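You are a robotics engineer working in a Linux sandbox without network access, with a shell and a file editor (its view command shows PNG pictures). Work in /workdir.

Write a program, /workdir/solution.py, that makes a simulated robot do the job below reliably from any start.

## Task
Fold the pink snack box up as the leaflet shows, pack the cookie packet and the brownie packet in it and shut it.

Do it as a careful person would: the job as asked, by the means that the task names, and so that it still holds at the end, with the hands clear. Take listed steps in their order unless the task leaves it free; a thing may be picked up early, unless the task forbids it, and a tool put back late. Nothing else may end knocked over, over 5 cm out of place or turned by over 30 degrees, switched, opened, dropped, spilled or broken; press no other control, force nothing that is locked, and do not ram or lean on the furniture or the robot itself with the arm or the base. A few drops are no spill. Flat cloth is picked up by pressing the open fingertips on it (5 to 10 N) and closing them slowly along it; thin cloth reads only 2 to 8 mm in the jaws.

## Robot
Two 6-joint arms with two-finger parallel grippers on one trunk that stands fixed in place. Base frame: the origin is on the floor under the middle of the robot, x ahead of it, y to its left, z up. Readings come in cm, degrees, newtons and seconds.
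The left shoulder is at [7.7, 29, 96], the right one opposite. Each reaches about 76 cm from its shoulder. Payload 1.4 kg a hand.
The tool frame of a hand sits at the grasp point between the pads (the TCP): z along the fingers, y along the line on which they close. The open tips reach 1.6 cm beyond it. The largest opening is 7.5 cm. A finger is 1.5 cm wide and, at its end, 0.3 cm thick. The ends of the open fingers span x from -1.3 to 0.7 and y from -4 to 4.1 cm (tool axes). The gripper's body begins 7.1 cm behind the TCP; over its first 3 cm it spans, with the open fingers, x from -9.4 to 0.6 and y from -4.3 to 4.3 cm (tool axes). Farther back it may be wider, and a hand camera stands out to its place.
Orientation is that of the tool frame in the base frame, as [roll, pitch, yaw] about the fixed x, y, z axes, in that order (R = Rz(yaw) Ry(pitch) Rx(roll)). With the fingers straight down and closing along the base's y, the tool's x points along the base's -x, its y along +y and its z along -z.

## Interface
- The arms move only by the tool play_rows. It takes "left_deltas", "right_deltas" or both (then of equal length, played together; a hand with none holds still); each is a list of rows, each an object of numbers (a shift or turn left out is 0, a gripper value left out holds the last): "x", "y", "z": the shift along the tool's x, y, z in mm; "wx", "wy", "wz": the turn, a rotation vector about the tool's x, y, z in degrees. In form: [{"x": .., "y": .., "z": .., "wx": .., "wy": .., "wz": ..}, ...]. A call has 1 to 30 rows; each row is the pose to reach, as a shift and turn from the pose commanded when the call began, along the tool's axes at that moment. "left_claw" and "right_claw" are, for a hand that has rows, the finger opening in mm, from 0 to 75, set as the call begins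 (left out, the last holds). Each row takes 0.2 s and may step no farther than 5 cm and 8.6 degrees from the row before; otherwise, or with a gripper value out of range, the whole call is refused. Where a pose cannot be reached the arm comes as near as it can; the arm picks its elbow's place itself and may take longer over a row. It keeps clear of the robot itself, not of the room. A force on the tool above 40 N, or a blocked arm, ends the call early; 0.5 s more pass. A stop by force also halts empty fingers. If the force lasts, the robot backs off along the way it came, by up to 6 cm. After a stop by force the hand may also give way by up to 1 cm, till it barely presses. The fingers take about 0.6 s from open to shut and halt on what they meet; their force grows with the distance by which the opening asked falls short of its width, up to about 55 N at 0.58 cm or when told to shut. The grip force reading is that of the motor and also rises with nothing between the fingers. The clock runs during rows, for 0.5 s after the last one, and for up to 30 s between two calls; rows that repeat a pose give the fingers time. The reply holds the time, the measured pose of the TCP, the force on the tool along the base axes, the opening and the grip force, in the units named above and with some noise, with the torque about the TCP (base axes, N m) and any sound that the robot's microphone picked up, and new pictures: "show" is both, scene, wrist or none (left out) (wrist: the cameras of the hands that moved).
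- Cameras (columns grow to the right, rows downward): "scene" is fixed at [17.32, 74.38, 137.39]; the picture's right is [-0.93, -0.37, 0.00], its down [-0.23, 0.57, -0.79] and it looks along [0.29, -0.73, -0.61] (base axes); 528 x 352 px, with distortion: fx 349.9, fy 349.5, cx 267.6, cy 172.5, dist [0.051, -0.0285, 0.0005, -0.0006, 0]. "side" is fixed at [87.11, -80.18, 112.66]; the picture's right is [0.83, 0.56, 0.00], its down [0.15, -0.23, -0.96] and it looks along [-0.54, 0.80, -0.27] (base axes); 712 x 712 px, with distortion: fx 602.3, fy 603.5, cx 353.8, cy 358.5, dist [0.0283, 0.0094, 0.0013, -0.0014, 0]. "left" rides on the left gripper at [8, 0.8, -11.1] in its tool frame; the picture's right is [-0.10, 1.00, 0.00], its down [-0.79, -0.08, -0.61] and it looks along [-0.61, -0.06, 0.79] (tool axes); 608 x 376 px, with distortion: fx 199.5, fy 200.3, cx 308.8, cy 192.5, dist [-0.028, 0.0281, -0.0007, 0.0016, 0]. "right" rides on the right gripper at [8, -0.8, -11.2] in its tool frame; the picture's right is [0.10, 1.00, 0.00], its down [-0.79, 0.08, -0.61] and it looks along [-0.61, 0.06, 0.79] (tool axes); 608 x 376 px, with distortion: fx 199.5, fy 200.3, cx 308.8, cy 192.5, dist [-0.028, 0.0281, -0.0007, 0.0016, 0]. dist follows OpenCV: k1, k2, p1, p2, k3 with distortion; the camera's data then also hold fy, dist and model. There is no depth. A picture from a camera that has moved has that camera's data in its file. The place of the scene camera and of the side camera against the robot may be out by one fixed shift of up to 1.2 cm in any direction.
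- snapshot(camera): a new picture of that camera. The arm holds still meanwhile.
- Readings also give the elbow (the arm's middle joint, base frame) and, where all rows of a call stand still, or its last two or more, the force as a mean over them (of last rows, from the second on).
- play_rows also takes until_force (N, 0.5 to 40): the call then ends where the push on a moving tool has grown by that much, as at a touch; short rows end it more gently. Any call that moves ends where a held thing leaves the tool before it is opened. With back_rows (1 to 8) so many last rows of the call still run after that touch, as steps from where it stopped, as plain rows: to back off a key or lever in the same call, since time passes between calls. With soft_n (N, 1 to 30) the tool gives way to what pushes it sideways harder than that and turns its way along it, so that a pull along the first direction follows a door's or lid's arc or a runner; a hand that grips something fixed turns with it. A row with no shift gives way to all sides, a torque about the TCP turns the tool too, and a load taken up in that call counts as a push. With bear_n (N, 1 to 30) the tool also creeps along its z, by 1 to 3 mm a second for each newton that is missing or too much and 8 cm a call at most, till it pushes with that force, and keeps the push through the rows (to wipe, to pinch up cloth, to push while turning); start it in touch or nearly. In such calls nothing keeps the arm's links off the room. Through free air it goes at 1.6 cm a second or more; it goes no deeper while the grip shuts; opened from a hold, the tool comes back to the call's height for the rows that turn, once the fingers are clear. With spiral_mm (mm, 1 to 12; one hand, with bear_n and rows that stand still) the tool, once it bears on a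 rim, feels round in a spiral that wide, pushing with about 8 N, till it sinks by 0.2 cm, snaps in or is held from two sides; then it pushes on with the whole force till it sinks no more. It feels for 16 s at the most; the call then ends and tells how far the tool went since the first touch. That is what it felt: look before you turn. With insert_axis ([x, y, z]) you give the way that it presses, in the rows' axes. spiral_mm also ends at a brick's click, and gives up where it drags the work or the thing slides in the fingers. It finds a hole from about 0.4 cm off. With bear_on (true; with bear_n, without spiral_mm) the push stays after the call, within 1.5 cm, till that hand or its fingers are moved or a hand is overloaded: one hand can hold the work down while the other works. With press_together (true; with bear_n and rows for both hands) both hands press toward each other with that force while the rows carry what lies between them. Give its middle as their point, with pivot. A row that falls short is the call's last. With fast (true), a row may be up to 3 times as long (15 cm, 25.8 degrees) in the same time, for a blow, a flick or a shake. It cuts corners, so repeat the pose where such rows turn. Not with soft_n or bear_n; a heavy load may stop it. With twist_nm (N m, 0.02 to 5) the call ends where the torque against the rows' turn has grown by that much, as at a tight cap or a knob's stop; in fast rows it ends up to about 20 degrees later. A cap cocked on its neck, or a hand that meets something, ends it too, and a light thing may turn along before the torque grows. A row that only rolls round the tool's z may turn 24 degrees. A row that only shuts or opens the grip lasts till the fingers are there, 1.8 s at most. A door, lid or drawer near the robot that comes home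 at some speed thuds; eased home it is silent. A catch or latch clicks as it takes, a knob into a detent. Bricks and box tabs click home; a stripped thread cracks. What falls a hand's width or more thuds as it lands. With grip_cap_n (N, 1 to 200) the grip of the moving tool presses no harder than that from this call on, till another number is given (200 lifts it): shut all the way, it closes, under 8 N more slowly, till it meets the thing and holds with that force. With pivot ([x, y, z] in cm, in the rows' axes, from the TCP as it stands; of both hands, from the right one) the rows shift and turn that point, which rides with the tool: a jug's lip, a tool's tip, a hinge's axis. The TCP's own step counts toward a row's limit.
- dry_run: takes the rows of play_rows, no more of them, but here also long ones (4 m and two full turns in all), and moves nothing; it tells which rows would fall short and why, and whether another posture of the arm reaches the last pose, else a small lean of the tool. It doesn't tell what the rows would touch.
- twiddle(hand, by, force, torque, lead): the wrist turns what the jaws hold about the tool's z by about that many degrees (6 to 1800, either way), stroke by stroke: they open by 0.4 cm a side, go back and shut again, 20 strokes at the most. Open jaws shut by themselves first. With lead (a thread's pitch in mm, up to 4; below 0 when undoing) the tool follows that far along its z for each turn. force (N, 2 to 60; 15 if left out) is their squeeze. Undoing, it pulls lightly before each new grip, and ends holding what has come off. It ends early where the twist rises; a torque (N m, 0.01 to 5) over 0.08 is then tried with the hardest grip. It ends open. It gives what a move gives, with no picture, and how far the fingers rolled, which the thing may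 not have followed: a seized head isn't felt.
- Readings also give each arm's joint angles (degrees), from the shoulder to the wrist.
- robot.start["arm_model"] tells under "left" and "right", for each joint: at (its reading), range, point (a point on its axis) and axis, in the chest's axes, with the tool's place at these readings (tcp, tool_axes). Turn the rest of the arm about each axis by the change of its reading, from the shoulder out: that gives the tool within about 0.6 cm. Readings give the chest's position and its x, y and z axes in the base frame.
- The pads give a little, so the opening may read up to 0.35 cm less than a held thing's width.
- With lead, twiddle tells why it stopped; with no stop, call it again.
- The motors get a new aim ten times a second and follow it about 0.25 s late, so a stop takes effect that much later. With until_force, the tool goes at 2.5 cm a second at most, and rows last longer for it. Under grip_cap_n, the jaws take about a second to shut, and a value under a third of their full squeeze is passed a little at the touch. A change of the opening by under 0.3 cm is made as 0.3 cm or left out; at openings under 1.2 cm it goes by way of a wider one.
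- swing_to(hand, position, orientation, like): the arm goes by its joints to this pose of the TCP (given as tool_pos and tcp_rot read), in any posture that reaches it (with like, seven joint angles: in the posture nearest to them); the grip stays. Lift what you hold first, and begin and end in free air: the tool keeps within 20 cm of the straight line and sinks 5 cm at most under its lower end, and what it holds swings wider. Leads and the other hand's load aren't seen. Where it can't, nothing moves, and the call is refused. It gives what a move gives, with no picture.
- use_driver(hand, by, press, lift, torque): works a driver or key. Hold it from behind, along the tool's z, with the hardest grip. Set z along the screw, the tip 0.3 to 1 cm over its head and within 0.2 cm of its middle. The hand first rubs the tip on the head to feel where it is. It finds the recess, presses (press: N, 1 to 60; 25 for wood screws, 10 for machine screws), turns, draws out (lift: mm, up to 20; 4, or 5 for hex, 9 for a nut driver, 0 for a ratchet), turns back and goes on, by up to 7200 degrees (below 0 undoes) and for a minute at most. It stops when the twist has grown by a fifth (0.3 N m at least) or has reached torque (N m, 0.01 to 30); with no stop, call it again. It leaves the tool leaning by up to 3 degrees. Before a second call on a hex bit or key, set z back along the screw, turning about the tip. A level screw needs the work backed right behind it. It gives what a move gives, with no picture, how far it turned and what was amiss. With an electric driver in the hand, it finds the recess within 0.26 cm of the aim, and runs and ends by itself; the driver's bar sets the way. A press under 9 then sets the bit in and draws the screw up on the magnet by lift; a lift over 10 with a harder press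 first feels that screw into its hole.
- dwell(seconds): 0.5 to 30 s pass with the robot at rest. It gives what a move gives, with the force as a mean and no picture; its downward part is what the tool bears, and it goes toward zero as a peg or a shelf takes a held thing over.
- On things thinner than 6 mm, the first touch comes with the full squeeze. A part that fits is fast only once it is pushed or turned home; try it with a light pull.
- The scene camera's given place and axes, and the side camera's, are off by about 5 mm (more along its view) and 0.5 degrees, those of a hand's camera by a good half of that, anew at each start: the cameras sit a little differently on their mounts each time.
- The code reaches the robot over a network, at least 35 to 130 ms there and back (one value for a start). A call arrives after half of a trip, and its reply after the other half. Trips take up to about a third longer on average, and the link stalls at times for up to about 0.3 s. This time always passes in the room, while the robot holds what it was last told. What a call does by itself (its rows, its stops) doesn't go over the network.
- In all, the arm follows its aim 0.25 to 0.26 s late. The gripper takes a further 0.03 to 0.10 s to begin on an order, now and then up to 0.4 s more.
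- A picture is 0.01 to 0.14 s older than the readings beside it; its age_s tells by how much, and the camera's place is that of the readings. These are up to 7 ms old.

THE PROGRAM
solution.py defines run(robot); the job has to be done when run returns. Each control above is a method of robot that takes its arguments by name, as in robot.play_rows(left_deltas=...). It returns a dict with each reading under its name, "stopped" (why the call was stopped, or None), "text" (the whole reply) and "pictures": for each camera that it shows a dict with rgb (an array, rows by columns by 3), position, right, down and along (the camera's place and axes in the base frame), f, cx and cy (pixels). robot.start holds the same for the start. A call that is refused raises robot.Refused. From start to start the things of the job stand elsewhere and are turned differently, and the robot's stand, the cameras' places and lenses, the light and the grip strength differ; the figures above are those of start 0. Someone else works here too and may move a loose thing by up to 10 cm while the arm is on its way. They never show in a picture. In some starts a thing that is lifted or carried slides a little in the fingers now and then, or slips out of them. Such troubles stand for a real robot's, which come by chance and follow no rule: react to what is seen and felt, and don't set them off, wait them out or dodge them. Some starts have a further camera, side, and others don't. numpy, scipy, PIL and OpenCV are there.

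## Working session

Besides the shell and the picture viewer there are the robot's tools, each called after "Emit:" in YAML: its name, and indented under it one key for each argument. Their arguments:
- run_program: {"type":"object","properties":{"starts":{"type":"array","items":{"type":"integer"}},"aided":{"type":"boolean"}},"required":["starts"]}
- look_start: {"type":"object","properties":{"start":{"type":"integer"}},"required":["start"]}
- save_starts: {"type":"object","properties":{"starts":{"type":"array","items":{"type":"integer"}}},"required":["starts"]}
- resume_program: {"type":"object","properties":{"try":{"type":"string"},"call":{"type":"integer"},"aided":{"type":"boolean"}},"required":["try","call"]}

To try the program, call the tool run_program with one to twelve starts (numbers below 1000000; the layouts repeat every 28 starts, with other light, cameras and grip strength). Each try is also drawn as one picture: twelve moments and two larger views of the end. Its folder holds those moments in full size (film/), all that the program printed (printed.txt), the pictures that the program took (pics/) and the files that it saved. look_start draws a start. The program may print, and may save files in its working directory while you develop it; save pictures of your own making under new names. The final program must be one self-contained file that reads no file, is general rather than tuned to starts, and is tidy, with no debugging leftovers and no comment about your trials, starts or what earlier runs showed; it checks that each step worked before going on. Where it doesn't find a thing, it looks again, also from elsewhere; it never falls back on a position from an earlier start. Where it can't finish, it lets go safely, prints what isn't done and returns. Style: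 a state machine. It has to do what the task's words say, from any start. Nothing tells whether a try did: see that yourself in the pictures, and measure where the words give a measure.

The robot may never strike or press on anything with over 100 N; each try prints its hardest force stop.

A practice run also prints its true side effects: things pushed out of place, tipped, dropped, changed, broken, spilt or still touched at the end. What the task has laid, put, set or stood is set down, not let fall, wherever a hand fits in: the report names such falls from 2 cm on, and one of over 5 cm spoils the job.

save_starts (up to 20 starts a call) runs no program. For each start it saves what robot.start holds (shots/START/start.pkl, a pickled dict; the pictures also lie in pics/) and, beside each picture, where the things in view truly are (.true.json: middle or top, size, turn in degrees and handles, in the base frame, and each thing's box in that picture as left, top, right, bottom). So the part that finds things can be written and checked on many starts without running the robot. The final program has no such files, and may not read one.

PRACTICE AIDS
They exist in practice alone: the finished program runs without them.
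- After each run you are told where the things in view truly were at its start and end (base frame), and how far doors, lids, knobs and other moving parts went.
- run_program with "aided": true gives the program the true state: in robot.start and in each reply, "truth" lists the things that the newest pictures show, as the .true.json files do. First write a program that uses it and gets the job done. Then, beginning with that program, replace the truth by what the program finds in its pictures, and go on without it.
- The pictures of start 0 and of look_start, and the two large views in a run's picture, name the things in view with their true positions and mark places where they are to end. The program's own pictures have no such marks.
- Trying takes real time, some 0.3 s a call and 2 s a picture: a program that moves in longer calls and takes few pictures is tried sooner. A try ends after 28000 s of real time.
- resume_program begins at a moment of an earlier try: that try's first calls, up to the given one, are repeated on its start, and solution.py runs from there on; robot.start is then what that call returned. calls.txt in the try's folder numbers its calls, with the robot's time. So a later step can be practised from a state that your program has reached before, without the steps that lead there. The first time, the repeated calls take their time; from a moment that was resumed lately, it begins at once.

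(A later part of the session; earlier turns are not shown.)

```bash
cd /workdir; sed -n '420,830p' src/job.py
```

```text
        rig.move({side: at(0, -0.5, -2.5)}, speed=6)
        self.world.loosen(0.2, 0.7)
        self.look(side)
        rig.move({side: at(0, -0.5, -0.9)}, speed=3)
        rig.settle(side)
        low = rig.touch(side, at(0, -0.5))
        brief(rig, side, f'touch {low:.2f}')  #D
        rig.move({side: [at(0, 0, low, (2.0, -1.5)), at(0, 0, low, (3.5, -0.5))]}, speed=2, rest=2)
        brief(rig, side, 'push')  #D
        rig.move({side: [at(a, 0, low, (3.5 - a / 40, min(0.9, a / 14))) for a in range(3, 52, 4)]}, speed=2, rest=3)
        brief(rig, side, 'lift')  #D
        rig.move({side: [at(40, -0.6, low), at(25, -1.0, low), at(22, -0.9, low + 1.4)]}, speed=4)
        brief(rig, side, 'off')  #D
        rig.move({side: at(22, 0, low + 1.4, (2.5, 0))}, speed=2, rest=2)
        rig.move({side: [at(a, 0, low + 1.4, (max(3.3 - a / 25, 0), 0.9)) for a in range(26, 103, 4)]}, speed=3, rest=10)
        brief(rig, side, 'stand')  #D
        rig.move({side: [at(a, 0, low + 1.4) for a in (85, 70, 55)] + [at(45, -0.8, 0), at(45, -0.8, -5)]}, speed=7)
        self.unpress(OTHER[side])
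        self.world.expect(8.0, **{ear: 55})
        self.world.loosen(0.3, 1.5)
        self.look(side, otherwise=[self.imagine(**{ear: 5})])
        return 'place_blank' if self.world.angle(ear) > 35 else 'lift_ear'

    # ------------------------------------------------------------ moving the blank
    def plan_shoves(self):
        """The shoves that best begin a short series that brings the blank to its working place, and what that costs."""
        x, table = self.world.x, self.rig.table
        goal, places, spent, best = self.way_to(*FLAT_YAW, worth=-99)[-1], x[None, World.PLACE], np.zeros(1), np.full(len(SHOVES), np.inf)
        for depth in range(4):
            paths, fingers = shoved(places)
            reach = np.min([np.abs(np.abs(fingers - complex(*base[:2])) - 43).max(-1) for base in BASE.values()], 0)
            at = np.stack([fingers.real, fingers.imag], -1)
            cramp = np.maximum.reduce([reach - 15, table.edge + 3 - at[..., 0].min(-1), 7 - table.at(table.to_tall, at).min(-1),
                                       2.5 - table.at(table.to_board, at).min(-1), 0 * reach])
            crowding = sum(self.crowding(paths[:, :, n].reshape(-1, 3), x, 2.0) for n in (2, 4)).reshape(reach.shape) / 2
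            spent, places = (spent[:, None] + 1 + cramp ** 2 + 3 * crowding).ravel(), paths[:, :, -1].reshape(-1, 3)
            first = np.repeat(first, len(SHOVES)) if depth else np.arange(len(SHOVES))
            total = spent + np.linalg.norm((places - goal) / (3, 3, 6), axis=1)
            np.minimum.at(best, first, total)
            kept = np.lexsort((total, *np.round(places / (2, 2, 5)).T))
            kept = kept[np.r_[True, np.diff(np.round(places[kept] / (2, 2, 5)), axis=0).any(1)]]
            kept = kept[np.argsort(total[kept])[:50]]
            places, spent, first = places[kept], spent[kept], first[kept]
        return [(i, best[i]) for i in np.argsort(best)[:8]]

    def shove_blank(self):
        """No hand can get at an ear where the blank lies; a fingertip on its edge pushes it on and round."""
        rig, plans, (paths, fingers) = self.rig, [], shoved(self.world.x[None, World.PLACE])
        for (i, cost), side in itertools.product(self.plan_shoves(), BASE):
            path, options = paths[0, i], []
            ways = [heading(place[2] + SHOVES[i][1], 0) for place in path]
            points = [np.array([p.real, p.imag, self.world.x[World.TABLE]]) for p in fingers[0, i]]
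            frames, toward = [self.frames(place=place) for place in path], azimuth(points[2] - BASE[side])
            for R in hands((toward - 40, toward, toward + 40), (85, 72, 60), 30):
                steps = [placed(point - 0.5 * way, R, lowest(R), 1.5 * way - 3 * UP) for point, way in zip(points, ways)]
                steps.insert(0, placed(points[0] - 1.8 * ways[0], R, lowest(R)))
                poses = [(step.moved(-0.8 * way), 0, F) for step, way, F in zip(steps[1:], ways, frames)][::2]
                options.append((cost + 3 * (1 + R[2, 2]) + max(-3 * R[:, 2] @ ways[2], 0), poses, (side, steps, path, i)))
            plans.append(self.choose(side, options, FAR_AWAY))
        side, steps, path, i = min(plans, key=operator.itemgetter(1))[0]
        print('shove', side, SHOVES[i], steps[0].T[:3, 2:].T, path[0], path[-1], min(p[1] for p in plans))  #D
        self.park(OTHER[side])
        rig.travel(side, steps[0].moved(1.5 * UP), 0)
        rig.settle(side, 0.3)
        low = rig.touch(side, steps[0])
        rig.move({side: [step.moved(-low * UP) for step in (steps[0].pushing(-3 * UP), *steps[1:])]}, speed=4)
        brief(rig, side, 'shoved')  #D
        self.unpress(side)
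        others = [self.imagine(place) for place in path[:-1:2]]
        self.world.suppose(self.imagine(path[-1]), others[-1])
        self.world.loosen(1.5, 8)
        self.survey(side, ('base', 'front', 'back'), others, 0.55)
        return 'shove_blank' if self.visits['shove_blank'] < 10 and self.plan_ear()[1] > 3.5 else 'lift_ear'

    def crowding(self, places, x, margin):
        """For each of these places of a box so folded, how far it would lack the margin to other things, or support."""
        table, F = self.rig.table, (inv(self.world.box(x)) @ self.world.frames(x))[RIM_PANEL[::4]]
        P = np.einsum('nij,nj->ni', F[:, :3, :3], RIM_POINT[::4]) + F[:, :3, 3]
        turn, middle = np.exp(1j * np.radians(places[:, 2:])), (places[:, :2] @ (1, 1j))[:, None]
        low, P = P[:, 2] < 3.5, P @ (1, 1j, 0) * turn + middle
        P = np.stack([P.real, P.imag], -1)
        flat = x[self.world.index('front')] < 30
        borne = np.r_[OUTLINE[0] @ (1, 1j), np.array([-8.5 - 7.5j, -11.8j, 8.5 - 7.5j]) * flat] * turn + middle
        return np.maximum.reduce([margin - table.at(table.to_board, P[:, low]).min(1), 1 - table.at(table.to_tall, P).min(1),
                                  2 * (table.edge + 0.5 - borne.real.min(1)), 0 * places[:, 0]])

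    def places(self, yaw, slope, x, margin):
        """The box's place and others, how crowded each is and how ill it suits the hands: best at yaw + slope * y."""
        now = x[World.PLACE]
        goals = np.vstack([now, grid(np.arange(32, 55), np.arange(-2, 36), np.arange(-124, -70, 4))])
        goals[:, 2] += 360 * np.round((now[2] - goals[:, 2]) / 360)
        ahead, left, turn = goals.T
        reach = cdist(goals[:, :2], [base[:2] for base in BASE.values()]).max(1)
        faults = ((ahead - 41) / 5, np.maximum(38 - ahead, 0) / 1.5, np.maximum(reach - 50, 0) / 5, (left - 4) / 20,
                  ((turn - yaw - slope * left + 180) % 360 - 180) / 6)
        return goals, self.crowding(goals, x, margin), np.square(faults).sum(0) + np.abs((goals - now) / (30, 30, 60)).sum(1)

    def way_to(self, yaw, slope, x=None, margin=1.2, worth=1.0):
        """The way to a free place that both hands reach well, if going there is worth while."""
        x = self.world.x if x is None else x
        goals, crowding, cost = self.places(yaw, slope, x, margin)
        cost += 6 * crowding
        cost[0] -= worth
        print('way', goals[0].round(), '->', goals[cost.argmin()].round(), cost[0].round(1), cost.min().round(1))  #D
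        return self.way(goals[cost.argmin()], x)

    def way(self, goal, x):
        """Places that lead a box so folded from where it is to this goal, round what is in the way."""
        now, shifts = x[World.PLACE], grid(*[np.arange(-12, 13, 1.5)] * 2, [0])
        stages = span(0, 1, 1 / max(np.abs((goal - now) / (2, 2, 4)).max(), 1))
        layers = [now + s * (goal - now) + (shifts if 0 < s < 1 else np.zeros((1, 3))) for s in stages]
        chain, _ = cheapest([3 * self.crowding(places, x, 1.5) ** 2 for places in layers],
                            [(cdist(a[:, :2], b[:, :2]) / 3) ** 2 for a, b in zip(layers, layers[1:])])
        way = [places[i] for places, i in zip(layers, chain)][1:]
        if self.crowding(np.array(way), x, 1.2).max() > 0.5: print('crowded', self.crowding(np.array(way), x, 1.2).round(1))  #D
        return way

    def is_at(self, place):
        return np.abs(place - self.world.x[World.PLACE]).max() < 0.5

    def pinches(self, name, depths, places, leans):
        """Ways to take a panel by its faces, as tool poses in the panel's frame."""
        k = NAMES.index(name)
        out = cross(AXIS[k], UP) * -1
        for r, v, lean, camera in itertools.product(depths, places, leans, (-1, 1)):
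            z = -cos(lean) * out - sin(lean) * np.abs(AXIS[k])
            yield pose(aim(z, camera * cross(UP, z)), PIVOT[k] + r * out + v * np.abs(AXIS[k])), r, v, lean

    def take(self, side, name, G, opening=PINCH_OPENING, depth=3.0):
        """Bring the open fingers so deep round this panel and shut them."""
        rig = self.rig
        step = lambda: Step(self.world.frames()[NAMES.index(name)] @ G, at=ORIGIN)
        rig.travel(side, step().back(depth + 2.5), opening)
        self.look(side)
        rig.move({side: step().back(depth + 0.5)}, speed=5)
        rig.settle(side, 0.2)
        rig.move({side: step()}, speed=4)
        brief(rig, side, 'round')  #D
        self.shut_on(side, name)
        self.world.loosen(0.4, 2)
        if name not in self.fixed():
            self.world.expect(5.0, **{name: self.world.angle(name)})
        self.look(side)

    def fixed(self):
        """The folds that the locked side walls hold."""
        return [n + S for n in LOCKED for S in self.locked] + ['front', 'back'] * bool(self.locked)

    def take_side(self, side, states):
        """Take hold of the locked double wall on this hand's side."""
        name = 'outer' + side[0].upper()
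        G = self.plan_grip(side, name, (-2, 0), [self.world.x, *states], WALL_OPENING)[0]
        self.take(side, name, pose(None, 0.35 * UP) @ G, WALL_OPENING)

    def flat_place(self):
        """Where the box would lie with its front crease set down."""
        crease = apply(self.world.box(), (0, -HALF_Y, 0)) + HALF_Y * self.level()[:, 1]
        return np.array([*crease[:2], self.world.x[World.PLACE][2]])

    def tipped(self, place, tip, front, back=2.0):
        """The base tipped up about the front crease, or about the front wall's free edge where that is lower."""
        raised = max(tip - front, 0)
        shift = (HALF_Y * (cos(tip) - 1) + WALL * (cos(raised) - 1)) * np.array([-sin(place[2]), cos(place[2]), 0])
        return self.imagine(place + shift, (tip, 0, HALF_Y * sin(tip) + WALL * sin(raised)), front=front, back=back)

    def place_blank(self):
        """Drag the blank by its ear to the working place; take the ear so that it can also raise the front wall."""
        way = self.way_to(*FLAT_YAW)
        drag = [self.imagine(place) for place in way]
        ends = [(drag[:n], 1.5 + 6 * (1 - n / len(drag))) for n in sorted({math.ceil(len(drag) * s / 6) for s in range(1, 7)})]
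        plans = []
        for ear, side in itertools.product(('ear_fL', 'ear_fR'), BASE):
            if self.world.angle(ear) < 35:
                continue
            k, options, now = NAMES.index(ear), [], self.world.frames()
            tasks = [(states, cost, False) for states, cost in ends]
            if (ear, side) == ('ear_fL', 'left'):
                tasks.append((drag + [self.tipped(way[-1], LIFT_TIP, self.world.angle('front') - SAG)], 0, True))
            for (states, cost, raising), upright in itertools.product(tasks, (85, 65)):
                for x in states:
                    x[self.world.index(ear)] = upright
                last = states[-1] if raising else self.imagine(states[-1][World.PLACE], **{ear: EAR_REST})
                frames = [self.world.frames(x) for x in [last] + states[::-1][:3] + states[:-3:2]]
                for G in self.ear_pinches(ear):
                    poses = [(F[k] @ G, 0.3, F) for F in frames] + [(now[k] @ G, PINCH_OPENING, now)]
                    poses += [(Step(F[k] @ G).back(5.5), 0, F) for F in (now, frames[0])[:2 - raising]]
                    options.append((cost + (85 - upright) / 100, poses, (ear, side, G, upright, raising, min(len(states), len(way)))))
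            plans.append(self.choose(side, options, FAR_AWAY))
        (ear, side, G, upright, raising, count), cost = min(plans, key=lambda plan: plan[1])
        print('place', ear, side, G[:3, 2], upright, raising, count, len(way), round(cost, 2))  #D
        if cost > 20 and len(plans) == len(BASE):
            return 'lift_ear'
        self.park(OTHER[side])
        self.take(side, ear, G)
        self.carry([self.imagine(**{ear: a}) for a in span(self.world.angle(ear), upright, 10)])
        self.carry([self.imagine(place) for place in way[:count]], speed=7)
        self.world.loosen(0.5, 2)
        self.look(side)
        if raising:
            return 'prop_lid'
        self.carry([self.imagine(**{ear: a}) for a in span(upright, EAR_REST, 10)])
        self.let_go(side)
        self.world.expect(6.0, **{ear: EAR_REST - 2})
        self.world.loosen(0.5, 2)
        self.look(side)
        return 'lift_ear' if count == len(way) and self.world.angle('ear_fL') < 35 else 'place_blank'

    # ------------------------------------------------------------ front and back wall
    @staticmethod
    def fork(state, force):
        """The push of the right hand's open fingers round the lid's wing."""
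        return Push(('wingR', 'lid'), (8.4, 18.5), state, force, 7.0)

    def prop_lid(self):
        """Tip the blank up by its ear, put a finger of the right hand under the lid and set the blank down on it."""
        rig, place, front = self.rig, self.flat_place(), self.world.angle('front')
        under = self.fork(lambda a: self.tipped(place, a, front, 0), 0)
        both = self.fork(lambda a: self.imagine(place, ORIGIN, back=max(a, 2 * LOW_TIP)) if a > 0 else
                         self.tipped(place, *[max(-a, LOW_TIP)] * 2), 1.2)
        self.fork_axes = self.plan_push('right', both, (-80, -45, -LOW_TIP, 60, FORK_BEND))[0][2]
        prop = self.push_step(under, PROP_TIP, self.fork_axes)
        rig.travel('right', prop.moved(self.level() @ (6.5, 0, 0)), under.opening)
        self.carry([self.tipped(place, a, front - SAG, -2) for a in span(0, LIFT_TIP, 6)])
        rig.move({'right': prop}, speed=5)
        brief(rig, 'right', 'under')  #D
        self.carry([self.tipped(place, PROP_TIP, front)])
        self.carry([self.imagine(ear_fL=a) for a in span(self.world.angle('ear_fL'), 60, 8)])
        self.let_go('left')
        self.world.suppose(self.tipped(place, PROP_TIP - 1, front - 1), self.tipped(place, PROP_TIP + 2, front - 1))
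        self.world.expect(6.0, ear_fL=58)
        self.world.expect(1.5, front=front - 1, back=1)
        self.world.loosen(0.5, 2, 2)
        self.survey('left', ('front', 'base'), [self.tipped(place, 0, front, 0)])
        need(self.world.x[World.TIP][0] > PROP_TIP / 2, 'the lid does not rest on the finger')
        return 'raise_front' if front < 22 else 'raise_back'

    def raise_front(self):
        """With the front wall held flat, raise the rest of the blank nearly upright, so that their crease takes the bend."""
        rig, place, options = self.rig, self.flat_place(), []
        tilt = self.fork(lambda a: self.tipped(place, a, a, min(a / 8, 5)), 0.8)
        for u, top in itertools.product((-5.5, -3, 0, 3), (88, 78, 68)):
            sweep = [self.world.frames(tilt.state(a)) for a in span(top, PROP_TIP, 8)]
            for R in hands((30, 50, 70, 90, 110), (75, 65, 55, 45), 30):
                step = placed(apply(sweep[0][1], (u, -8.6, CARD)), self.level() @ R, lowest(R))
                poses = [(step.pushing(-11 * UP), 0, sweep), (step.moved(3 * UP), 0, self.world.frames())]
                brink = max(rig.table.edge + 4.5 - apply(step.T, step.at)[0], 0)
                options.append(((88 - top) / 20 + (R[2, 2] + 1) * 2 + (u < -3) / 2 + brink ** 2, poses, (step, top)))
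        (step, top), _ = self.choose('left', options)
        self.press('left', step, 11, 3.5)
        push = self.pusher('right', tilt, span(PROP_TIP, top, 30), self.fork_axes)
        rig.move({'right': push(PROP_TIP + 2, top)}, speed=8, rest=6)
        brief(rig, 'right', f'tipped {top}')  #D
        rig.move({'right': push(top, PROP_TIP + 4)}, speed=9)
        free = rig.arms['left'].goal.pushing(ORIGIN)
        rig.move({'left': [free, free.moved(self.level() @ (0, 0.4, 2.0))]}, speed=1.5)
        rig.move({'left': free.moved(self.level() @ (0, 1.5, 6.0)), 'right': self.push_step(tilt, LOW_TIP, self.fork_axes)}, speed=5)
        self.world.suppose(self.tipped(place, LOW_TIP, 0.47 * top), self.tipped(place, LOW_TIP + 3, 0.47 * top))
        self.world.expect(6.0, front=0.47 * top)
        self.world.loosen(0.7, 2.5, 1.5)
        self.survey('left', ('front', 'base'), [self.tipped(place, 0, 0.47 * top, 0), self.tipped(place, LOW_TIP, 0)])
        need(self.world.angle('front') > 22, 'the front wall has not risen')
        need(self.world.x[World.TIP][0] > LOW_TIP / 3, 'the lid has come off the finger')
        return 'raise_back'

    def hold_down(self, side, points, states, force, above=2.5):
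        """Press on the best of these points of the flat card, clear of the box in all these states."""
        frames, options = [self.world.frames(x) for x in states], []
        for (n, point), R in itertools.product(enumerate(points), hands((-20, 0, 20, 45, 70, 90), (80, 70, 60, 50), 30)):
            step = placed(apply(frames[0][0], (*point, CARD)), self.level() @ R, lowest(R))
            options.append(((R[2, 2] + 1) * 4 + 0.4 * n, [(step.pushing(-force * UP), 0, frames)], step))
        self.press(side, self.choose(side, options)[0], force, above)

    def raise_back(self):
        """With the base held down, raise the lid and the back wall."""
        rig, place = self.rig, self.flat_place()
        lift = self.fork(lambda a: self.imagine(tip=ORIGIN, back=a, lid=0, wingR=0), 1.5)
        self.hold_down('left', ((-4.5, -0.5), (-3, -0.5), (-5, -2)), [self.imagine(place, ORIGIN, back=a) for a in span(FORK_BEND + 3, 10, 8)], 12, 3)
        self.world.suppose(self.imagine(place))
        self.world.level()
        self.world.expect(4.0, back=1.5 * LOW_TIP)
        self.world.expect(2.0, lid=3, wingR=3)
        self.world.loosen(0.4, 1.5)
        self.look('left')
        push = self.pusher('right', lift, (2 * LOW_TIP, 55, 90, FORK_BEND), self.fork_axes)
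        rig.move({'right': push(2 * LOW_TIP, FORK_BEND)}, speed=7)
        self.wait(5)
        brief(rig, 'right', 'forked')  #D
        rig.move({'right': push(FORK_BEND, 58)}, speed=8)
        rig.move({'right': rig.arms['right'].goal.moved(self.level() @ (6.5, 0, 1.5))}, speed=8)
        self.world.expect(6.0, back=62)
        self.world.expect(2.5, lid=1, wingR=0)
        self.world.loosen(0.5, 3)
        self.unpress('left')
        self.survey('left', ('base', 'back', 'ear_bL'), [self.imagine(back=0)])
        need(self.world.angle('back') > 45, 'the back wall has not risen')
        return 'set_back'

    def set_back(self):
        """Push the lid far over the base, so that the back wall springs back to upright."""
        rig, first = self.rig, self.world.angle('back') - 7
        self.hold_down('left', FLAP_POINTS, [self.imagine(back=a) for a in span(first, BACK_BEND, 6)], 14)
        down = Push(('back', 'lid', 'wingR', 'ear_bR'), (5.5, ramp((first + 5, 118), (18.5, 10.0))),
                    lambda a: self.imagine(back=a, lid=0), ramp((70, 100, 118, 135, 150), (0.5, 1.8, 4.5, 7, 13)))
        push = self.pusher('right', down, span(first, BACK_BEND, 38))
        start = push(first, first)[0]
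        rig.travel('right', start.back(ENTRY), 0)
        rig.move({'right': start}, speed=7)
        rig.move({'right': push(first, 125)}, speed=6)
        brief(rig, 'right', 'half')  #D
        rig.move({'right': push(125, BACK_BEND)}, speed=4)
        self.wait(9)
        brief(rig, 'right', 'held')  #D
        rig.move({'right': push(BACK_BEND, 80)}, speed=8)
        self.world.expect(7.0, back=90)
        self.world.expect(3.0, lid=2)
        self.world.expect(8.0, ear_bL=-22, ear_bR=-22)
        self.world.loosen(0.5, 3)
        self.survey('right', ('front', 'back', 'ear_bR'), [self.imagine(back=first + 7)])
        need(self.world.angle('back') > 80, 'the back wall does not stay upright')
        return 'take_front'

    def hold(self, side, force=7.0):
        """Press the gripped box onto the table."""
        self.rig.move({side: self.rig.arms[side].goal.pushing(-force * UP)})

    def plan_grip(self, side, name, places, states, opening):
        """The best of the ways to take this wall from above, given states that the box is to go through; and its cost."""
        k, options = NAMES.index(name), []
        frames = [self.world.frames(x) for x in states]
        for G, _, v, lean in self.pinches(name, (4.0 if name == 'front' else 4.8,), places, [SIDE[side] * a for a in (15, 25, 35, 45)]):
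            poses = [(F[k] @ G, opening, F) for F in frames] + [(frames[0][k] @ G @ pose(None, (0, 0, -5)), opening, frames[0])]
            options.append((((abs(lean) - 35) / 25) ** 2 + 0.1 * (5 - abs(v)), poses, G))
        return self.choose(side, options)

    def take_front(self):
        """With the base held down, the right hand pushes the front wall upright with one finger and shuts on it."""
        rig, rest = self.rig, self.world.angle('front')
        upright = self.imagine(front=90)
        if not rig.arms['left'].goal.force.any():
            self.hold_down('left', FLAP_POINTS, [self.world.x, upright], 14)
        G = self.plan_grip('right', 'front', (4, 5), [upright], SCOOP_OPENING)[0]
        top = Step(self.world.frames(upright)[NAMES.index('front')] @ G, at=ORIGIN)

        def scoop(a, before=0.0, force=0.0):
            shift = (0, SCOOP_OPENING / 2 - WALL * cos(a) - CARD / 2 - before, min(WALL * sin(a) - 4.0, 0))
            return top.moved(self.level() @ shift).pushing(self.level() @ (0, force * sin(a), force * cos(a)))
        rig.travel('right', scoop(rest, 1.2).back(6.5), SCOOP_OPENING)
        self.look('right')
        top = Step(self.frames(front=90)[NAMES.index('front')] @ G, at=ORIGIN)
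        rest = self.world.angle('front')
        rig.move({'right': scoop(rest, 1.0)}, speed=5)
        rig.move({'right': [scoop(a, 0, 3.0) for a in span(rest, 65, 5)]}, speed=3)
        brief(rig, 'right', 'scooped')  #D
        self.shut_on('right', 'front')
        rig.move({'right': top})
        self.unpress('left')
        self.world.expect(3.0, front=90)
        self.world.loosen(0.4, 1.5)
        self.look('left', 'right')
        return 'fold_ears'

    # ------------------------------------------------------------ ears and side walls
    def slide(self, holder, way, *riders):
        """Slide the held box along this way; the riders keep their poses on it."""
        if self.is_at(way[-1]):
            return
        self.hold(holder, 0)
        self.carry([self.imagine(place) for place in way], speed=7, riders=riders)
        self.hold(holder)
        self.world.loosen(0.5, 2)
        self.look(holder, *riders)

    def make_room(self, side, plan, enough=2.0):
        """Give this hand's plan. Where it has trouble, the other hand first slides the box to a better place."""
        holder, (result, trouble) = OTHER[side], plan()
        if trouble < enough or self.grips.get(holder) not in ('front', 'outerL', 'outerR'):
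            return result
        goals, crowding, cost = self.places(*WALL_YAW, self.world.x, 1.2)
        cost, tried, i = cost / 3 + 4 * crowding, [(trouble - 0.3, 0, result)], 0
        while min(tried)[0] > enough and len(tried) < 9:
            cost += min(trouble, 5) * np.exp(-np.square((goals - goals[i]) / (5, 7, 11)).sum(1))
            i = cost.argmin()
            with self.supposing(self.imagine(goals[i])):
                result, trouble = plan()
                trouble = max(trouble, self.rig.trouble(holder, self.rig.arms[holder].pose(), 0.3, self.world.frames(), FAR_AWAY))
            tried.append((trouble + crowding[i] + 1e-3 * len(tried), i, result))
        print('room', *[f'{goals[i].round().astype(int)} {t:.1f}' for t, i, _ in tried])  #D
        _, i, result = min(tried)
        if i:
            self.park(side)
            self.slide(holder, self.way(goals[i], self.world.x))
        return result

    def fold_ear(self, side, ear, top, seconds):
        """Sweep an ear round far beyond square, so that it springs back to square."""
        rig, s = self.rig, SIGN[ear[-1]]
        point = ramp((40, 120), (s * 12.2, s * 12.8)), 8.3 * (1 if 'b' in ear else -1)
        push = Push((ear,), point, lambda a: self.imagine(**{ear: a}), 1.2, sway=(81, 92))
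        first = self.world.angle(ear) - 15
        steps = self.pusher(side, push, span(first, top, 45))
        rig.travel(side, steps(first, first)[0].back(ENTRY), 0)
        self.look(side)
        rig.move({side: steps(first, first)[0]}, speed=6)
        rig.move({side: steps(first, top)}, speed=6)
        brief(rig, side, 'swept')  #D
        self.wait(seconds)
        rig.move({side: steps(top, 70)}, speed=7, turn=40)
        self.world.expect(8.0, **{ear: 92})
        if 'b' in ear:
            self.world.expect(6.0, back=72)
        self.world.loosen(0.3, 1)
```

```bash
cd /workdir; sed -n '1045,1202p;1425,1557p' src/job.py
```

```text
        return 'fold_side' if side == 'right' else 'place_box'

    def place_box(self):
        """Slide the open box by its left wall to where it is to be packed and shut."""
        loose, ways = [name for name in SNACKS if name not in self.packed], []
        for margin in (2.5, 5, 8, 11) if loose else (1.2,):
            way = self.way_to(*LID_YAW, margin=margin, worth=1 if self.grips else 4)
            with self.supposing(self.imagine(way[-1])):
                cost = max((self.plan_snack(name)[1] for name in loose), default=0)
            ways.append((cost + margin / 10, way))
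            if cost < 2:
                break
        self.mind_snacks()
        way = min(ways, key=operator.itemgetter(0))[1]
        if not self.is_at(way[-1]):
            self.park('right')
            if not self.grips:
                self.take_side('left', [self.imagine(way[-1])])
            self.slide('left', way)
        if self.grips:
            self.hold('left', 0)
            self.let_go('left', back=7)
            self.world.loosen(0.4, 1.5)
            self.look('left')
        return 'take_snack' if loose else 'fold_wings'

    # ------------------------------------------------------------ packing
    def mind_snacks(self, *others):
        """Keep the arms clear of the loose packets, but for these."""
        loose = [T for name, T in self.snacks.items() if name not in (*others, *self.packed)]
        self.rig.things = np.vstack([NO_BALLS] + [carried(T, SNACK_BALLS) for T in loose])

    def note(self, name, T):
        """A packet lies at this pose. One that lies in a half of the box counts as packed and goes with the box."""
        self.snacks[name], within = T, inv(self.world.box()) @ T
        self.packed.pop(name, None)
        if 1.9 < abs(within[0, 3]) < 5.8 and abs(within[1, 3]) < 2.5 and abs(within[1, 1]) > 0.92:
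            self.packed[name] = within

    def lying(self, T):
        """This pose of a packet at the height of what it lies on."""
        x, y, _ = np.abs(apply(inv(self.world.box()), T[:3, 3]))
        on_board = not self.rig.table or self.rig.table.at(self.rig.table.to_board, T[None, :3, 3])[0] < 0
        floor = CARD if x < HALF_X and y < HALF_Y else BOARD * on_board
        return pose(T[:3, :3], (*T[:2, 3], self.world.x[World.TABLE] + floor + SNACK_MIDDLE))

    def spot(self, name, view):
        """Seek a packet in this view near where it was last seen; tells whether it shows."""
        last = self.world.box() @ self.packed[name] if name in self.packed else self.snacks[name]
        T, share = self.world.locate([view], name, last, 17, 0.34, range(-90, 90, 12))
        if share > 0.3:
            T, share = self.world.locate([view], name, self.lying(T), 8.5, 0.15, range(-9, 10, 3))
            self.note(name, T)
        spotted(self, name, view, T, share)  #D
        return share > 0.3

    def find_snack(self, name):
        """Look for a packet all over the table, with the fixed camera and then from above with the hands'."""
        table = pose(None, (48, -5, self.world.x[World.TABLE] + BOARD / 2 + SNACK_MIDDLE))
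        looks = [('scene', None), ('right', (45, -15)), ('left', (42, 15)), ('right', (55, -35)), ('right', (32, -5))]
        for n, (camera, point) in enumerate(looks):
            self.park(*(side for side in BASE if side != camera))
            if point:
                X = np.array([(*point, table[2, 3])])
                self.vantage(camera, X, lambda eye: unit(eye - X[0])[2] ** 2)
            T, share = self.world.locate([self.rig.view(camera)], name, table, 42, 0.45, range(0, 180, 12))
            if share > 0.3:
                return self.note(name, self.lying(T))
            if share > 0.12 and len(looks) < 8 and np.linalg.norm(T[:2, 3] - (42, -5)) < 28:
                looks.insert(n + 1, ('left' if T[1, 3] > 10 else 'right', tuple(T[:2, 3])))
        raise Setback(f'the {name} packet is not to be seen')

    def plan_snack(self, name):
        """The hand, its pose on this packet and in the box, with which the packet is easiest to pack."""
        frames, box, plans = self.world.frames(), self.world.box(), []
        halves = [-np.sign(T[0, 3]) for T in self.packed.values()] or (1, -1)
        self.mind_snacks(*SNACKS)
        for side in BASE:
            options = []
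            for half, end, tilt, roll in itertools.product(halves, (0, 180), (30, 37, 44), (0, -8, 8)):
                G = placed(ORIGIN, aim((0, sin(tilt), -cos(tilt)), (0, -1, 0)), PAD).T
                grip = pose(rot(UP, end) @ rot((0, 1, 0), roll)) @ G
                slot = pose(rot((0, 1, 0), -9 * half), (0.2 + 2.95 * half, 0.3, CARD + SNACK_MIDDLE + 0.45))
                poses = [(pose(None, rise * UP) @ T, opening, frames) for rise in (0, 7)
                         for T, opening in ((self.snacks[name] @ grip, 7.0), (box @ slot @ G, 5.4))]
                options.append((abs(roll) / 10 + tilt / 100 + 0.4 * (side == 'left'), poses, (side, grip, G, slot)))
            plans.append(self.choose(side, options, arm_balls(OTHER[side], PARK[OTHER[side]], 7.5)))
        self.mind_snacks(name)
        return min(plans, key=operator.itemgetter(1))

    def take_snack(self):
        """Take the next packet gently across its width, looking for it on the way down."""
        if len(self.packed) == len(SNACKS):
            return 'place_box'
        rig, name = self.rig, next(n for n in SNACKS if n not in self.packed)
        side, grip, G, slot = self.plan_snack(name)[0]
        arm, above = rig.arms[side], lambda height: Step(self.snacks[name] @ grip, at=PAD).moved(height * UP)
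        self.park(OTHER[side])
        for height, allowed in ((7.0, 3.0), (3.0, 1.2)):
            rig.travel(side, above(height), 7.5)
            before = self.snacks[name]
            if not self.spot(name, rig.view(side)) and height > 5:
                self.find_snack(name)
                return 'take_snack'
            if np.abs(apply(before, SNACK_BALLS[:, :3]) - apply(self.snacks[name], SNACK_BALLS[:, :3])).max() > allowed:
                return 'take_snack'
        rig.move({side: above(2.6)}, speed=4)
        rig.settle(side, 0.15)
        rig.move({side: above(0)}, speed=4)
        brief(rig, side, 'down')  #D
        rig.move({}, claws={side: 0}, rest=5, grip_cap_n=SNACK_GRIP)
        brief(rig, side, 'grip')  #D
        if arm.opening < 4 or arm.opening > 6:
            rig.insist({}, claws={side: 7.5}, grip_cap_n=200)
        rig.insist({side: above(7)}, speed=6)
        arm.load = carried(inv(G), SNACK_BALLS)
        self.cargo = Cargo(side, name, G, slot, above(0))
        return 'put_snack'

    def set_down(self, side, step):
        """Lower the held packet to this step, let it go and rise."""
        rig, arm = self.rig, self.rig.arms[side]
        rig.insist({side: step}, speed=4, rest=2)
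        brief(rig, side, 'set')  #D
        rig.insist({}, claws={side: arm.opening + 0.8}, rest=3, grip_cap_n=200)
        arm.load, self.cargo = NO_BALLS, None
        rig.insist({side: step.moved(7 * UP)}, speed=5)

    def put_snack(self):
        """Carry the packet into its half of the box and set it down."""
        rig, (side, name, G, slot, _) = self.rig, self.cargo
        arm, above = rig.arms[side], lambda height: Step(self.world.box() @ slot @ G, at=PAD).moved(height * UP)
        if 4 < arm.opening < 6:
            rig.travel(side, above(6.5))
        if 4 < arm.opening < 6:
            self.world.loosen(0.2, 0.7)
            self.look(side)
            held = arm.pose() @ inv(G)
            seen, share = self.world.locate(self.views, name, held, 9, 0.15, (0,))
            spotted(self, name, self.views[0], seen, share)  #D
            slid = (inv(held) @ seen)[1, 3] * (share > 0.35)
            print('slid', slid)  #D
            G = pose(None, (0, -slid, 0)) @ G
            rig.move({side: above(6)}, speed=4)
            rig.settle(side, 0.15)
            self.set_down(side, above(0))
            self.note(name, self.lying(self.world.box() @ pose(None, slot[:3, 3])))
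        arm.load, self.cargo = NO_BALLS, None
        self.world.loosen(0.4, 1.5)
        self.survey(side, ('base',))
        if not self.spot(name, self.views[0]):
            self.find_snack(name)
        for other in set(self.packed) - {name}:
            self.spot(other, self.views[0])
        self.mind_snacks()
        return 'take_snack'

    # ------------------------------------------------------------ the lid's flaps
        return 'press_lid' if self.world.angle('lid') > LID_TUCKED else 'lower_lid'

    def finish(self):
        self.park('left', 'right')
        self.wait(10)  #D
        return None

    # ------------------------------------------------------------ after a setback
    def withdraw(self):
        """Let go of the box and take both hands away from it."""
        rig = self.rig
        rig.insist({side: arm.goal.pushing(ORIGIN) for side, arm in rig.arms.items()})
        for side, arm in rig.arms.items():
            if self.grips.get(side, 'lid') != 'lid':
                self.let_go(side)
            elif not len(arm.load) and rig.room(arm.balls(), self.world.frames(), FAR_AWAY).min() < 1.5:
                self.let_go(side, opening=max(arm.opening, WIDE_OPENING) * (arm.opening > 0.1))
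        self.grips = {}
        self.world.level()
        self.park(*BASE)

    def take_stock(self):
        """Let go, look at the box afresh and go on with the first thing that is still to be done."""
        world = self.world
        self.withdraw()
        if not self.rig.table:
            return 'begin'
        worked = ('lid', 'tuck', 'wing') if len(self.locked) == 2 else ('front', 'back', 'ear', 'outer')
        loose = [n for n in HINGES if n not in self.fixed() and (n.startswith(worked) or abs(world.angle(n)) > 8)]
        world.expect(10.0, **{n: min(world.angle(n), 95) for n in loose})
        world.loosen(2.0, 6)
        fallen = lambda: [self.imagine(**{'outer' + S: angle, 'top' + S: 0, 'inner' + S: 0}) for S in 'LR' for angle in (0, 42)
                          if S not in self.locked and world.angle('outer' + S) > 55]
        if self.look('scene', otherwise=fallen(), least=0, shift=np.inf) < 0.6:
            world.loosen(2.0, 6)
            self.look('scene', otherwise=[world.hunt(self.views, 30, 90)], least=0, shift=np.inf)
        for side in ('right', 'left'):
            if not len(self.rig.arms[side].load):
                world.expect(5.0, **{n: world.angle(n) for n in loose})
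                world.loosen(0.5, 2)
                self.survey(side, ('base', 'front', 'back'), fallen(), 0.55)
                self.park(side)
        return self.next_step()

    def next_step(self):
        angle = self.world.angle
        print('stock', {n: round(angle(n)) for n in HINGES if abs(angle(n)) > 5})  #D
        if self.cargo:
            return 'put_snack'
        if len(self.locked) == 2:
            wings = min(map(angle, WING_ASIDE))
            if angle('lid') > 30:
                return 'press_lid' if angle('lid') > LID_TUCKED else 'lower_lid'
            return 'place_box' if wings < WING_READY else 'crease_wings' if min(wings, angle('tuck') + 35) < 80 else 'lower_lid'
        if self.locked:
            self.take_side('right', [self.rolled(-1)])
            self.hold('right')
            return 'fold_side'
        if angle('back') < 45:
            return 'place_blank' if max(angle('ear_fL'), angle('ear_fR')) > 35 else 'lift_ear'
        return 'set_back' if angle('back') < 82 and max(angle('ear_bL'), angle('ear_bR')) < 45 else 'take_front'

    def give_up(self):
        """Set down what is held, take the hands away and say what is left to do."""
        angle = self.world.angle
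        left = {'the walls are not folded up and locked': len(self.locked) < 2,
                **{f'the {n} packet is not in the box': n not in self.packed for n in SNACKS},
                'the lid is not shut': angle('lid') < LID_SHUT or not self.felt_shut}
        print('Not done:', '; '.join(what for what, undone in left.items() if undone) or 'the last check')
        with contextlib.suppress(Setback, self.rig.robot.Refused):
            if self.cargo:
                self.rig.travel(self.cargo.side, self.cargo.source.moved(6 * UP))
                self.set_down(self.cargo.side, self.cargo.source)
            self.withdraw()
        return None

    def advance(self, state):
        """Carry out one state and give the next. A setback leads to taking stock, too many of them to giving up."""
        self.visits[state] += 1
        if self.visits[state] > MOST_VISITS.get(state, 4):
            return 'give_up'
        try:
            return getattr(self, state)()
        except Exception as why:
            if not isinstance(why, (Setback, self.rig.robot.Refused)): import traceback; print(traceback.format_exc())  #D
            print(f'Setback in {state}: {why}')
            self.visits[state] += 2 * (state == 'take_stock')
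            return 'take_stock'


MOST_VISITS = {'shove_blank': 12, 'take_stock': 12, 'fold_side': 6, 'press_lid': 7, 'check_lid': 7, 'lower_lid': 6, 'tuck_in': 6, 'take_snack': 12, 'put_snack': 7, 'place_box': 7, 'fold_ears': 8, 'place_blank': 6, 'lift_ear': 6}
LID_TUCKED, LID_SHUT = 75.0, 82.0
FLAT_YAW, WALL_YAW, LID_YAW = (-108, 0), (-99, 0.4), (-90, 0.55)
LID_BEND = 80.0
TUCK_TOUCH = 3.1
LEAD_OPENING = 3.4
EAR_OPENING = 5.0
EAR_REST = 62.0
EAR_DONE = 80.0
FLAP_POINTS = ((-12, 1.5), (-15.5, 1.5), (-17.5, 1.5))
WALL_OPENING = 3.6
TUCK_OPENING = 4.6
SCOOP_OPENING = 4.5
WIDE_OPENING = 6.5
SAG = 4.0
ENTRY = 5.0
BLANK_MIDDLE, BLANK_RADIUS = 5j, 13.0
LIFT_TIP = 17.0
LOW_TIP = 8.0
BACK_BEND, BACK_SQUARE = 172.0, 90.0
FORK_BEND = 118.0
PROP_TIP = 11.0
ROLL = 10.0
WING_BENDS = (134, 128, 122, 116)
WING_ASIDE = {'wingL': 43.0, 'wingR': 15.0}
WING_RESTS = {'wingL': 72.0, 'wingR': 72.0}
TUCK_BEND = 108.0
WING_READY = 62.0
TUCK_REST = 62.0
SNACK_GRIP = 4.0
PAD = np.array([0.0, 0.0, 1.1])
LOCKED = {'outer': 90, 'top': 84, 'inner': 96, 'ear_f': 90, 'ear_b': 90}
SIGN = {'R': 1, 'L': -1}
SIDE = {'right': 1, 'left': -1}
CAMERAS = ('scene', 'left', 'right')
FAR_AWAY = np.array([[0.0, 0.0, 0.0, 1.0]])
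PARK = {'left': pose(aim(heading(0, 80), heading(0, 170)), (31, 42, 97)),
        'right': pose(aim(heading(15, 80), heading(15, 170)), (31, -26, 97))}
PUSH_AXES = hands(range(0, 360, 22), (12, 25, 40, 55), 30) + hands(range(0, 360, 45), (70,), 30)
WALL_CLOSED = 1.1
LOCK_TRIES = ((6, 11, 88), (10, 16, 86), (4, 9, 88.5), (8, 14, 84.5), (14, 22, 87), (6, 16, 90))    # grip, pull, front wall
WALL_KEYS = (25, 50, 75, 100, 122, 140)
WING_KEYS = (82, 100, 122, 140)
```

```bash
cd /workdir; sed -n '/^class Table/,$p' src/see.py; grep -n "def locate" -A48 src/see.py; cat t57.py; tail -60 runs/043_start174/out.txt | cut -c1-220 | head -40
```

```text
class Table:
    """A map of the table top: its front edge, and how far each square centimetre is from what stands on it."""
    CELLS = np.stack(np.meshgrid(np.arange(10.0, 100), np.arange(-70.0, 70), indexing='ij'), -1)
    TALL, OVERHANG = 24.0, 3.5

    def __init__(self, world, views, board):
        X = np.insert(self.CELLS, 2, world.x[World.TABLE], -1)
        x, y = X[..., 0], X[..., 1]
        card = panel_gaps(world.frames(), np.insert(X.reshape(-1, 3), 3, 0, 1)).min(0).reshape(x.shape)
        around = (card > 2.5) & (card < 6) & (x > world.box()[0, 3] - 4)
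        votes = np.array([self.cloth(view, world.camera(view), X, around) for view in views]) * (card > 1.5)
        cloth = votes.sum(0) / np.maximum(np.abs(votes).sum(0), 1)
        steps = np.convolve(cloth[:, np.abs(y[0] - 15) < 35].sum(1), np.r_[np.ones(5), -np.ones(5)], 'same')
        self.edge = x[steps[:35].argmax(), 0]
        tidy = lambda mask, how: cv2.morphologyEx(mask.astype(np.uint8), how, np.ones((5, 5))) > 0
        bare = tidy(tidy((votes > 0).any(0) & (cloth > -0.45) | (card < 1.5), cv2.MORPH_CLOSE), cv2.MORPH_OPEN)
        labels = cv2.connectedComponents(bare.astype(np.uint8))[1]
        bare = labels == labels.flat[card.argmin()]
        tall = tidy(~bare & (y > np.percentile(y[bare], 2)), cv2.MORPH_OPEN) & (x > self.edge + 25)
        beside = np.abs(apply(inv(board), X)[..., :2]) - BOARD_HALF
        self.to_board = (np.linalg.norm(np.maximum(beside, 0), axis=-1) + np.minimum(beside.max(-1), 0)).astype(np.float32)
        self.to_tall = self.distances(tall & (self.to_board > 5))
        self.bare, self.steps, self.votes = bare, steps, votes  #D

    @staticmethod
    def cloth(view, T, X, around):
        """1 where this view shows the colour and the pattern of the table cloth, -1 where something else."""
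        size, u = X.shape[1::-1], view.project(T, cv2.resize(X, None, fx=3, fy=3))
        coarse = lambda image: cv2.blur(cv2.resize(image, size, interpolation=cv2.INTER_AREA), (3, 3))
        rgb = sample(view.rgb, u).astype(np.float32)
        light = np.log(rgb.sum(-1) + 24)
        pattern = np.abs(cv2.GaussianBlur(light, (0, 0), 0.7) - cv2.GaussianBlur(light, (0, 0), 2.2))
        u = u[1::3, 1::3]
        seen = view.within(u) & ~hidden(view.balls, T[:3, 3], X.reshape(-1, 3)).reshape(around.shape)
        sharp = np.minimum(*(np.linalg.norm(np.gradient(u, axis=i), axis=-1) for i in (0, 1))) > 2
        around = around & seen
        if around.sum() < 100:
            return 0 * seen
        colour = np.log(coarse(rgb) + 8)
        colour -= np.median(colour[around], axis=0)
        light = colour.mean(-1)
        hue = np.linalg.norm(colour - light[..., None], axis=-1)
        alike = (hue < np.clip(3.5 * np.median(hue[around]), 0.09, 0.17)) & (np.abs(light + 0.05) < 0.45)
        patterned = coarse((pattern > 0.4 * np.median(coarse(pattern)[around])).astype(np.float32)) > 0.4
        return seen * np.where(alike & patterned, 1, -1 * sharp)

    @staticmethod
    def distances(mask):
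        outside, within = (cv2.distanceTransform(m.astype(np.uint8), cv2.DIST_L2, 0) for m in (~mask, mask))
        return np.minimum(np.where(mask, 0.5 - within, outside - 0.5), 99).astype(np.float32)

    def at(self, distances, P):
        return sample(distances, np.reshape(P[..., 1::-1] - self.CELLS[0, 0, ::-1], (-1, P.shape[-2], 2))).reshape(P.shape[:-1])

    def gaps(self, balls, top):
        """The gaps between these balls and the tall things, which may overhang, for a table top at this height."""
        height = balls[:, 2] - top
        beside = self.at(self.to_tall, balls) - np.clip(height + balls[:, 3] - 4, 0, self.OVERHANG)
        return np.hypot(np.maximum(beside, 0), np.maximum(height - self.TALL, 0)) - balls[:, 3]
375:    def locate(self, views, name, plane, reach, cell, turns):
376-        """The pose on this plane at which the flat blank or a packet shows best, and the share of it that shows."""
377-        xs = cell * np.arange(-round(reach / cell), round(reach / cell) + 1)
378-        X = apply(plane, np.stack(np.broadcast_arrays(xs, xs[:, None], 0.0), -1))
379-        votes, voters, points = np.zeros(X.shape[:2], np.float32), 0, X.reshape(-1, 3)
380-        gap = 0.6 if name == 'box' else 1.2
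381-        for view in views:
382-            T = self.camera(view)
383-            u = view.project(T, X)
384-            shown = (sample(view.colours[name], u) > 0.5) & view.within(u, 1)
385-            shown = cv2.morphologyEx(shown.astype(np.uint8), cv2.MORPH_CLOSE, np.ones((round(gap / cell) * 2 + 1,) * 2)) > 0
386-            covered = hidden(view.balls, T[:3, 3], points)
387-            if name != 'box':
388-                covered |= first_hit(self.frames(), T[:3, 3], points)[1] < 0.99
389-            seen = view.within(u, 1) & ~covered.reshape(shown.shape)
390-            votes += np.where(shown, 1, -0.5 * seen)
391-            voters = voters + (shown | seen)
392-        share, place, turn = match((votes / np.maximum(voters, 1)).astype(np.float32),
393-                                   OUTLINE if name == 'box' else [SNACK_OUTLINE], cell, turns)
394-        return plane @ pose(rot(UP, turn), (*place, 0)), share
395-
396-    def hunt(self, views, reach=12, turn=44):
397-        """The estimate with the box shifted and turned so that it covers the most pink in these views."""
398-        F = (inv(pose(rot(UP, self.x[self.PLACE][2]), (*self.x[self.PLACE][:2], 0))) @ self.frames())[FACE_PANEL]
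399-        X = np.einsum('nij,nj->ni', F[:, :3, :3], FACE_POINT) + F[:, :3, 3]
400-        x = self.x.copy()
401-        for shift, twist in ((reach, turn), (reach / 5, turn / 4)):
402-            places = x[self.PLACE] + grid(*[np.linspace(-shift, shift, 13)] * 2, np.linspace(-twist, twist, 9))
403-            P = (X @ (1, 1j, 0)) * np.exp(1j * np.radians(places[:, 2:])) + (places[:, :2] @ (1, 1j))[:, None]
404-            P, score = np.stack(np.broadcast_arrays(P.real, P.imag, X[:, 2]), -1), 0
405-            for view in views:
406-                u = view.project(self.camera(view), P)
407-                score = score + (sample(view.evidence, u) * view.within(u, 1)).mean(1)
408-            x[self.PLACE] = places[(score - 0.02 * np.abs((places - x[self.PLACE]) / (reach, reach, turn)).sum(1)).argmax()]
409-        return x
410-
411-    def fit_tips(self, view, opening):
412-        """Correct a hand camera's mount by where its own fingertips show against the card."""
413-        side, count = view.name, 0
414-        cols = np.arange(self.SIZE)[self.MOUNT[side]]
415-        for sign in ((-1, 1) if opening > 1 else (0,)):
416-            X = np.array([[0.72, sign * (opening / 2 + 0.14), 1.6]])
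417-            at = lambda m: view.project(shifted(self.lens[side], m), X)[0]
418-            u = at(self.x[cols])
419-            found = view.fingertip(u)
420-            if found is None:
421-                continue
422-            J = np.zeros((2, self.SIZE))
423-            J[:, cols] = np.array([(at(self.x[cols] + 0.01 * e) - u) * 100 for e in np.eye(6)]).T
import sys; sys.argv=['x','23']
import fake, glob, pickle, numpy as np
S=fake.S
ck=glob.glob('runs/042_start163/ck_*lock_side.pkl')[0]
state,n,job=pickle.load(open(ck,'rb')); job=S.thaw(job); S.upgrade(job)
f=fake.Fake(23); job.rig.robot=f
for h,a in job.rig.arms.items(): f.T[h]=a.command.copy()
orig=f.play_rows; cnt=[0]
def pr(**k):
    orig(**k); cnt[0]+=1
    if k.get('right_claw')==0: f.r['right_gripper_width']=1.5 if cnt[0]<5 else 0.86
    f.r['left_gripper_width']=0.24; f.r['right_grip_force']=38.0; f.r['text']=''
    B=S.inv(job.world.box()); a=job.rig.arms['right']
    if cnt[0]<16: print(cnt[0],{x:k[x] for x in k if 'deltas' not in x},len(k.get('right_deltas',[])),S.apply(B@a.goal.T,S.TIP).round(1),a.goal.force)
    return f.rep()
f.play_rows=pr
print(job.lock_side(),cnt)
217 lock 200 l -8.0,-1.4,2.6 F -1,1,-1 w 0.85 oL=90 tL=72 iL=108 box=38.6,12.8,-94
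218   >> heard: click, click
218 lock 6 l -8.1,-1.6,1.2 F -1,-1,-6 w 0.94 tL=83 iL=97
219 lock 30 l -8.1,-1.4,1.3 F -1,-1,5 w 0.88 
220 lock 200 l -8.0,-1.2,2.1 F -1,-0,0 w 2.59 iL=96
221 lock 200 l -8.1,-1.1,2.2 F -1,-1,4 w 0.86 iL=97
== 225 t573 c163 -> place_box F=89 efR=90 ebR=90 oR=90 tR=85 iR=94 wR=1 efL=90 ebL=90 oL=90 tL=83 iL=97 co=41.9,-5.6,77.6,-39 br=48.7,-11.2,77.6,-39 box=37.9,13.2,-93,t2,z76.3
way [ 39.  13. -93.] -> [ 38.  13. -84.] 5.6 1.3
228 carried l -8.8,-2.2,3.9 F 0,0,-0 w 0.86 B=89 box=37.3,13.0,-84,t2,z76.4
230 look  l 0.81 n123 d 0.5,0.3,0.8  
234 look  l 0.91 n156 d 0.4,0.3,0.5  
== 235 t588 c166 -> take_snack F=89 B=89 efR=90 tR=85 efL=90 ebL=90 oL=90 tL=83 iL=96 co=41.9,-5.6,77.6,-39 br=48.7,-11.2,77.6,-39 box=36.8,13.0,-84
238 spot cookie r 0.77 [ 0.2 -0.1 -0.2] -3
240 spot cookie r 0.62 [-0.3 -0.3 -0.2] 3
243 down r 19.7,2.1,1.6 F -0,0,-0 w 7.49 
244 grip r 19.8,2.1,1.6 F -0,-0,-0 w 5.26 co=41.7,-5.4,77.6,-40
== 245 t606 c167 -> put_snack F=89 B=89 efR=90 ebR=90 oR=90 tR=85 iR=94 wR=1 co=41.5,-5.6,84.5,-40 br=48.7,-11.2,77.6,-39 box=36.8,13.0,-84
247 look  r 0.84 n158 d 0.2,0.5,0.8  
247 spot cookie r 0.75 [-0.5  0.3  0. ] 3
slid 0.30000000000000426
251 set r 3.0,-0.0,1.7 F -0,-0,0 w 5.24 co=38.8,9.9,77.6,-85,t8 box=37.4,12.9,-81
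255 look  r 0.74 n99 d 0.3,0.2,0.9  
255 spot cookie r 0.79 [ 0.3  0.6 -0.3] -3
== 256 t628 c172 -> take_snack F=89 B=89 efR=90 ebR=90 oR=90 tR=85 iR=94 wR=1 tL=83 iL=96 co=38.8,9.7,77.3,-83 br=48.7,-11.2,77.6,-39 box=37.4,12.9,-81
 plan plan_snack l cost 89.4 worst 2/4 87.9 strain 87.9 ball 0 gap 7.7 table [-37  77  14  81  53  88]
258 spot brownie r 0.17 [-2.2 -2.9  0. ] -3
== 261 t637 c176 -> take_snack F=89 tR=85 wR=1 efL=90 ebL=90 oL=90 tL=83 iL=96 co=38.8,9.7,77.3,-83 br=48.7,-11.2,77.6,-39 box=37.4,12.9,-81
 plan plan_snack l cost 121.1 worst 2/4 119.5 strain 119.5 ball 0 gap 7.4 table [-38  77  14  79  53  87]
263 spot brownie r 0.09 [-1.  -1.3 -0.2] -3
== 266 t645 c177 -> take_snack F=89 B=89 wR=1 efL=90 ebL=90 oL=90 tL=83 iL=96 co=38.8,9.7,77.3,-83 br=48.7,-11.2,77.6,-39 box=37.4,12.9,-81
 plan plan_snack l cost 121.1 worst 2/4 119.5 strain 119.5 ball 0 gap 7.4 table [-38  77  14  79  53  87]
268 spot brownie r 0.07 [-0.9 -0.6 -0.2] 9
== 271 t652 c178 -> take_snack F=89 tR=85 wR=1 efL=90 ebL=90 oL=90 tL=83 iL=96 co=38.8,9.7,77.3,-83 br=48.7,-11.2,77.6,-39 box=37.4,12.9,-81
 plan plan_snack l cost 121.1 worst 2/4 119.5 strain 119.5 ball 0 gap 7.4 table [-38  77  14  79  53  87]
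273 spot brownie r 0.08 [-0.9 -0.6 -0.2] 9
== 276 t659 c180 -> take_snack F=89 B=89 wR=1 efL=90 ebL=90 oL=90 tL=83 iL=96 co=38.8,9.7,77.3,-83 br=48.7,-11.2,77.6,-39 box=37.4,12.9,-81
 plan plan_snack l cost 121.1 worst 2/4 119.5 strain 119.5 ball 0 gap 7.4 table [-38  77  14  79  53  87]
278 spot brownie r 0.08 [-0.7 -0.3 -0.2] 9
== 281 t666 c181 -> take_snack F=89 B=89 wR=1 efL=90 ebL=90 oL=90 tL=83 iL=96 co=38.8,9.7,77.3,-83 br=48.7,-11.2,77.6,-39 box=37.4,12.9,-81
 plan plan_snack l cost 121.1 worst 2/4 119.5 strain 119.5 ball 0 gap 7.4 table [-38  77  14  79  53  87]
```

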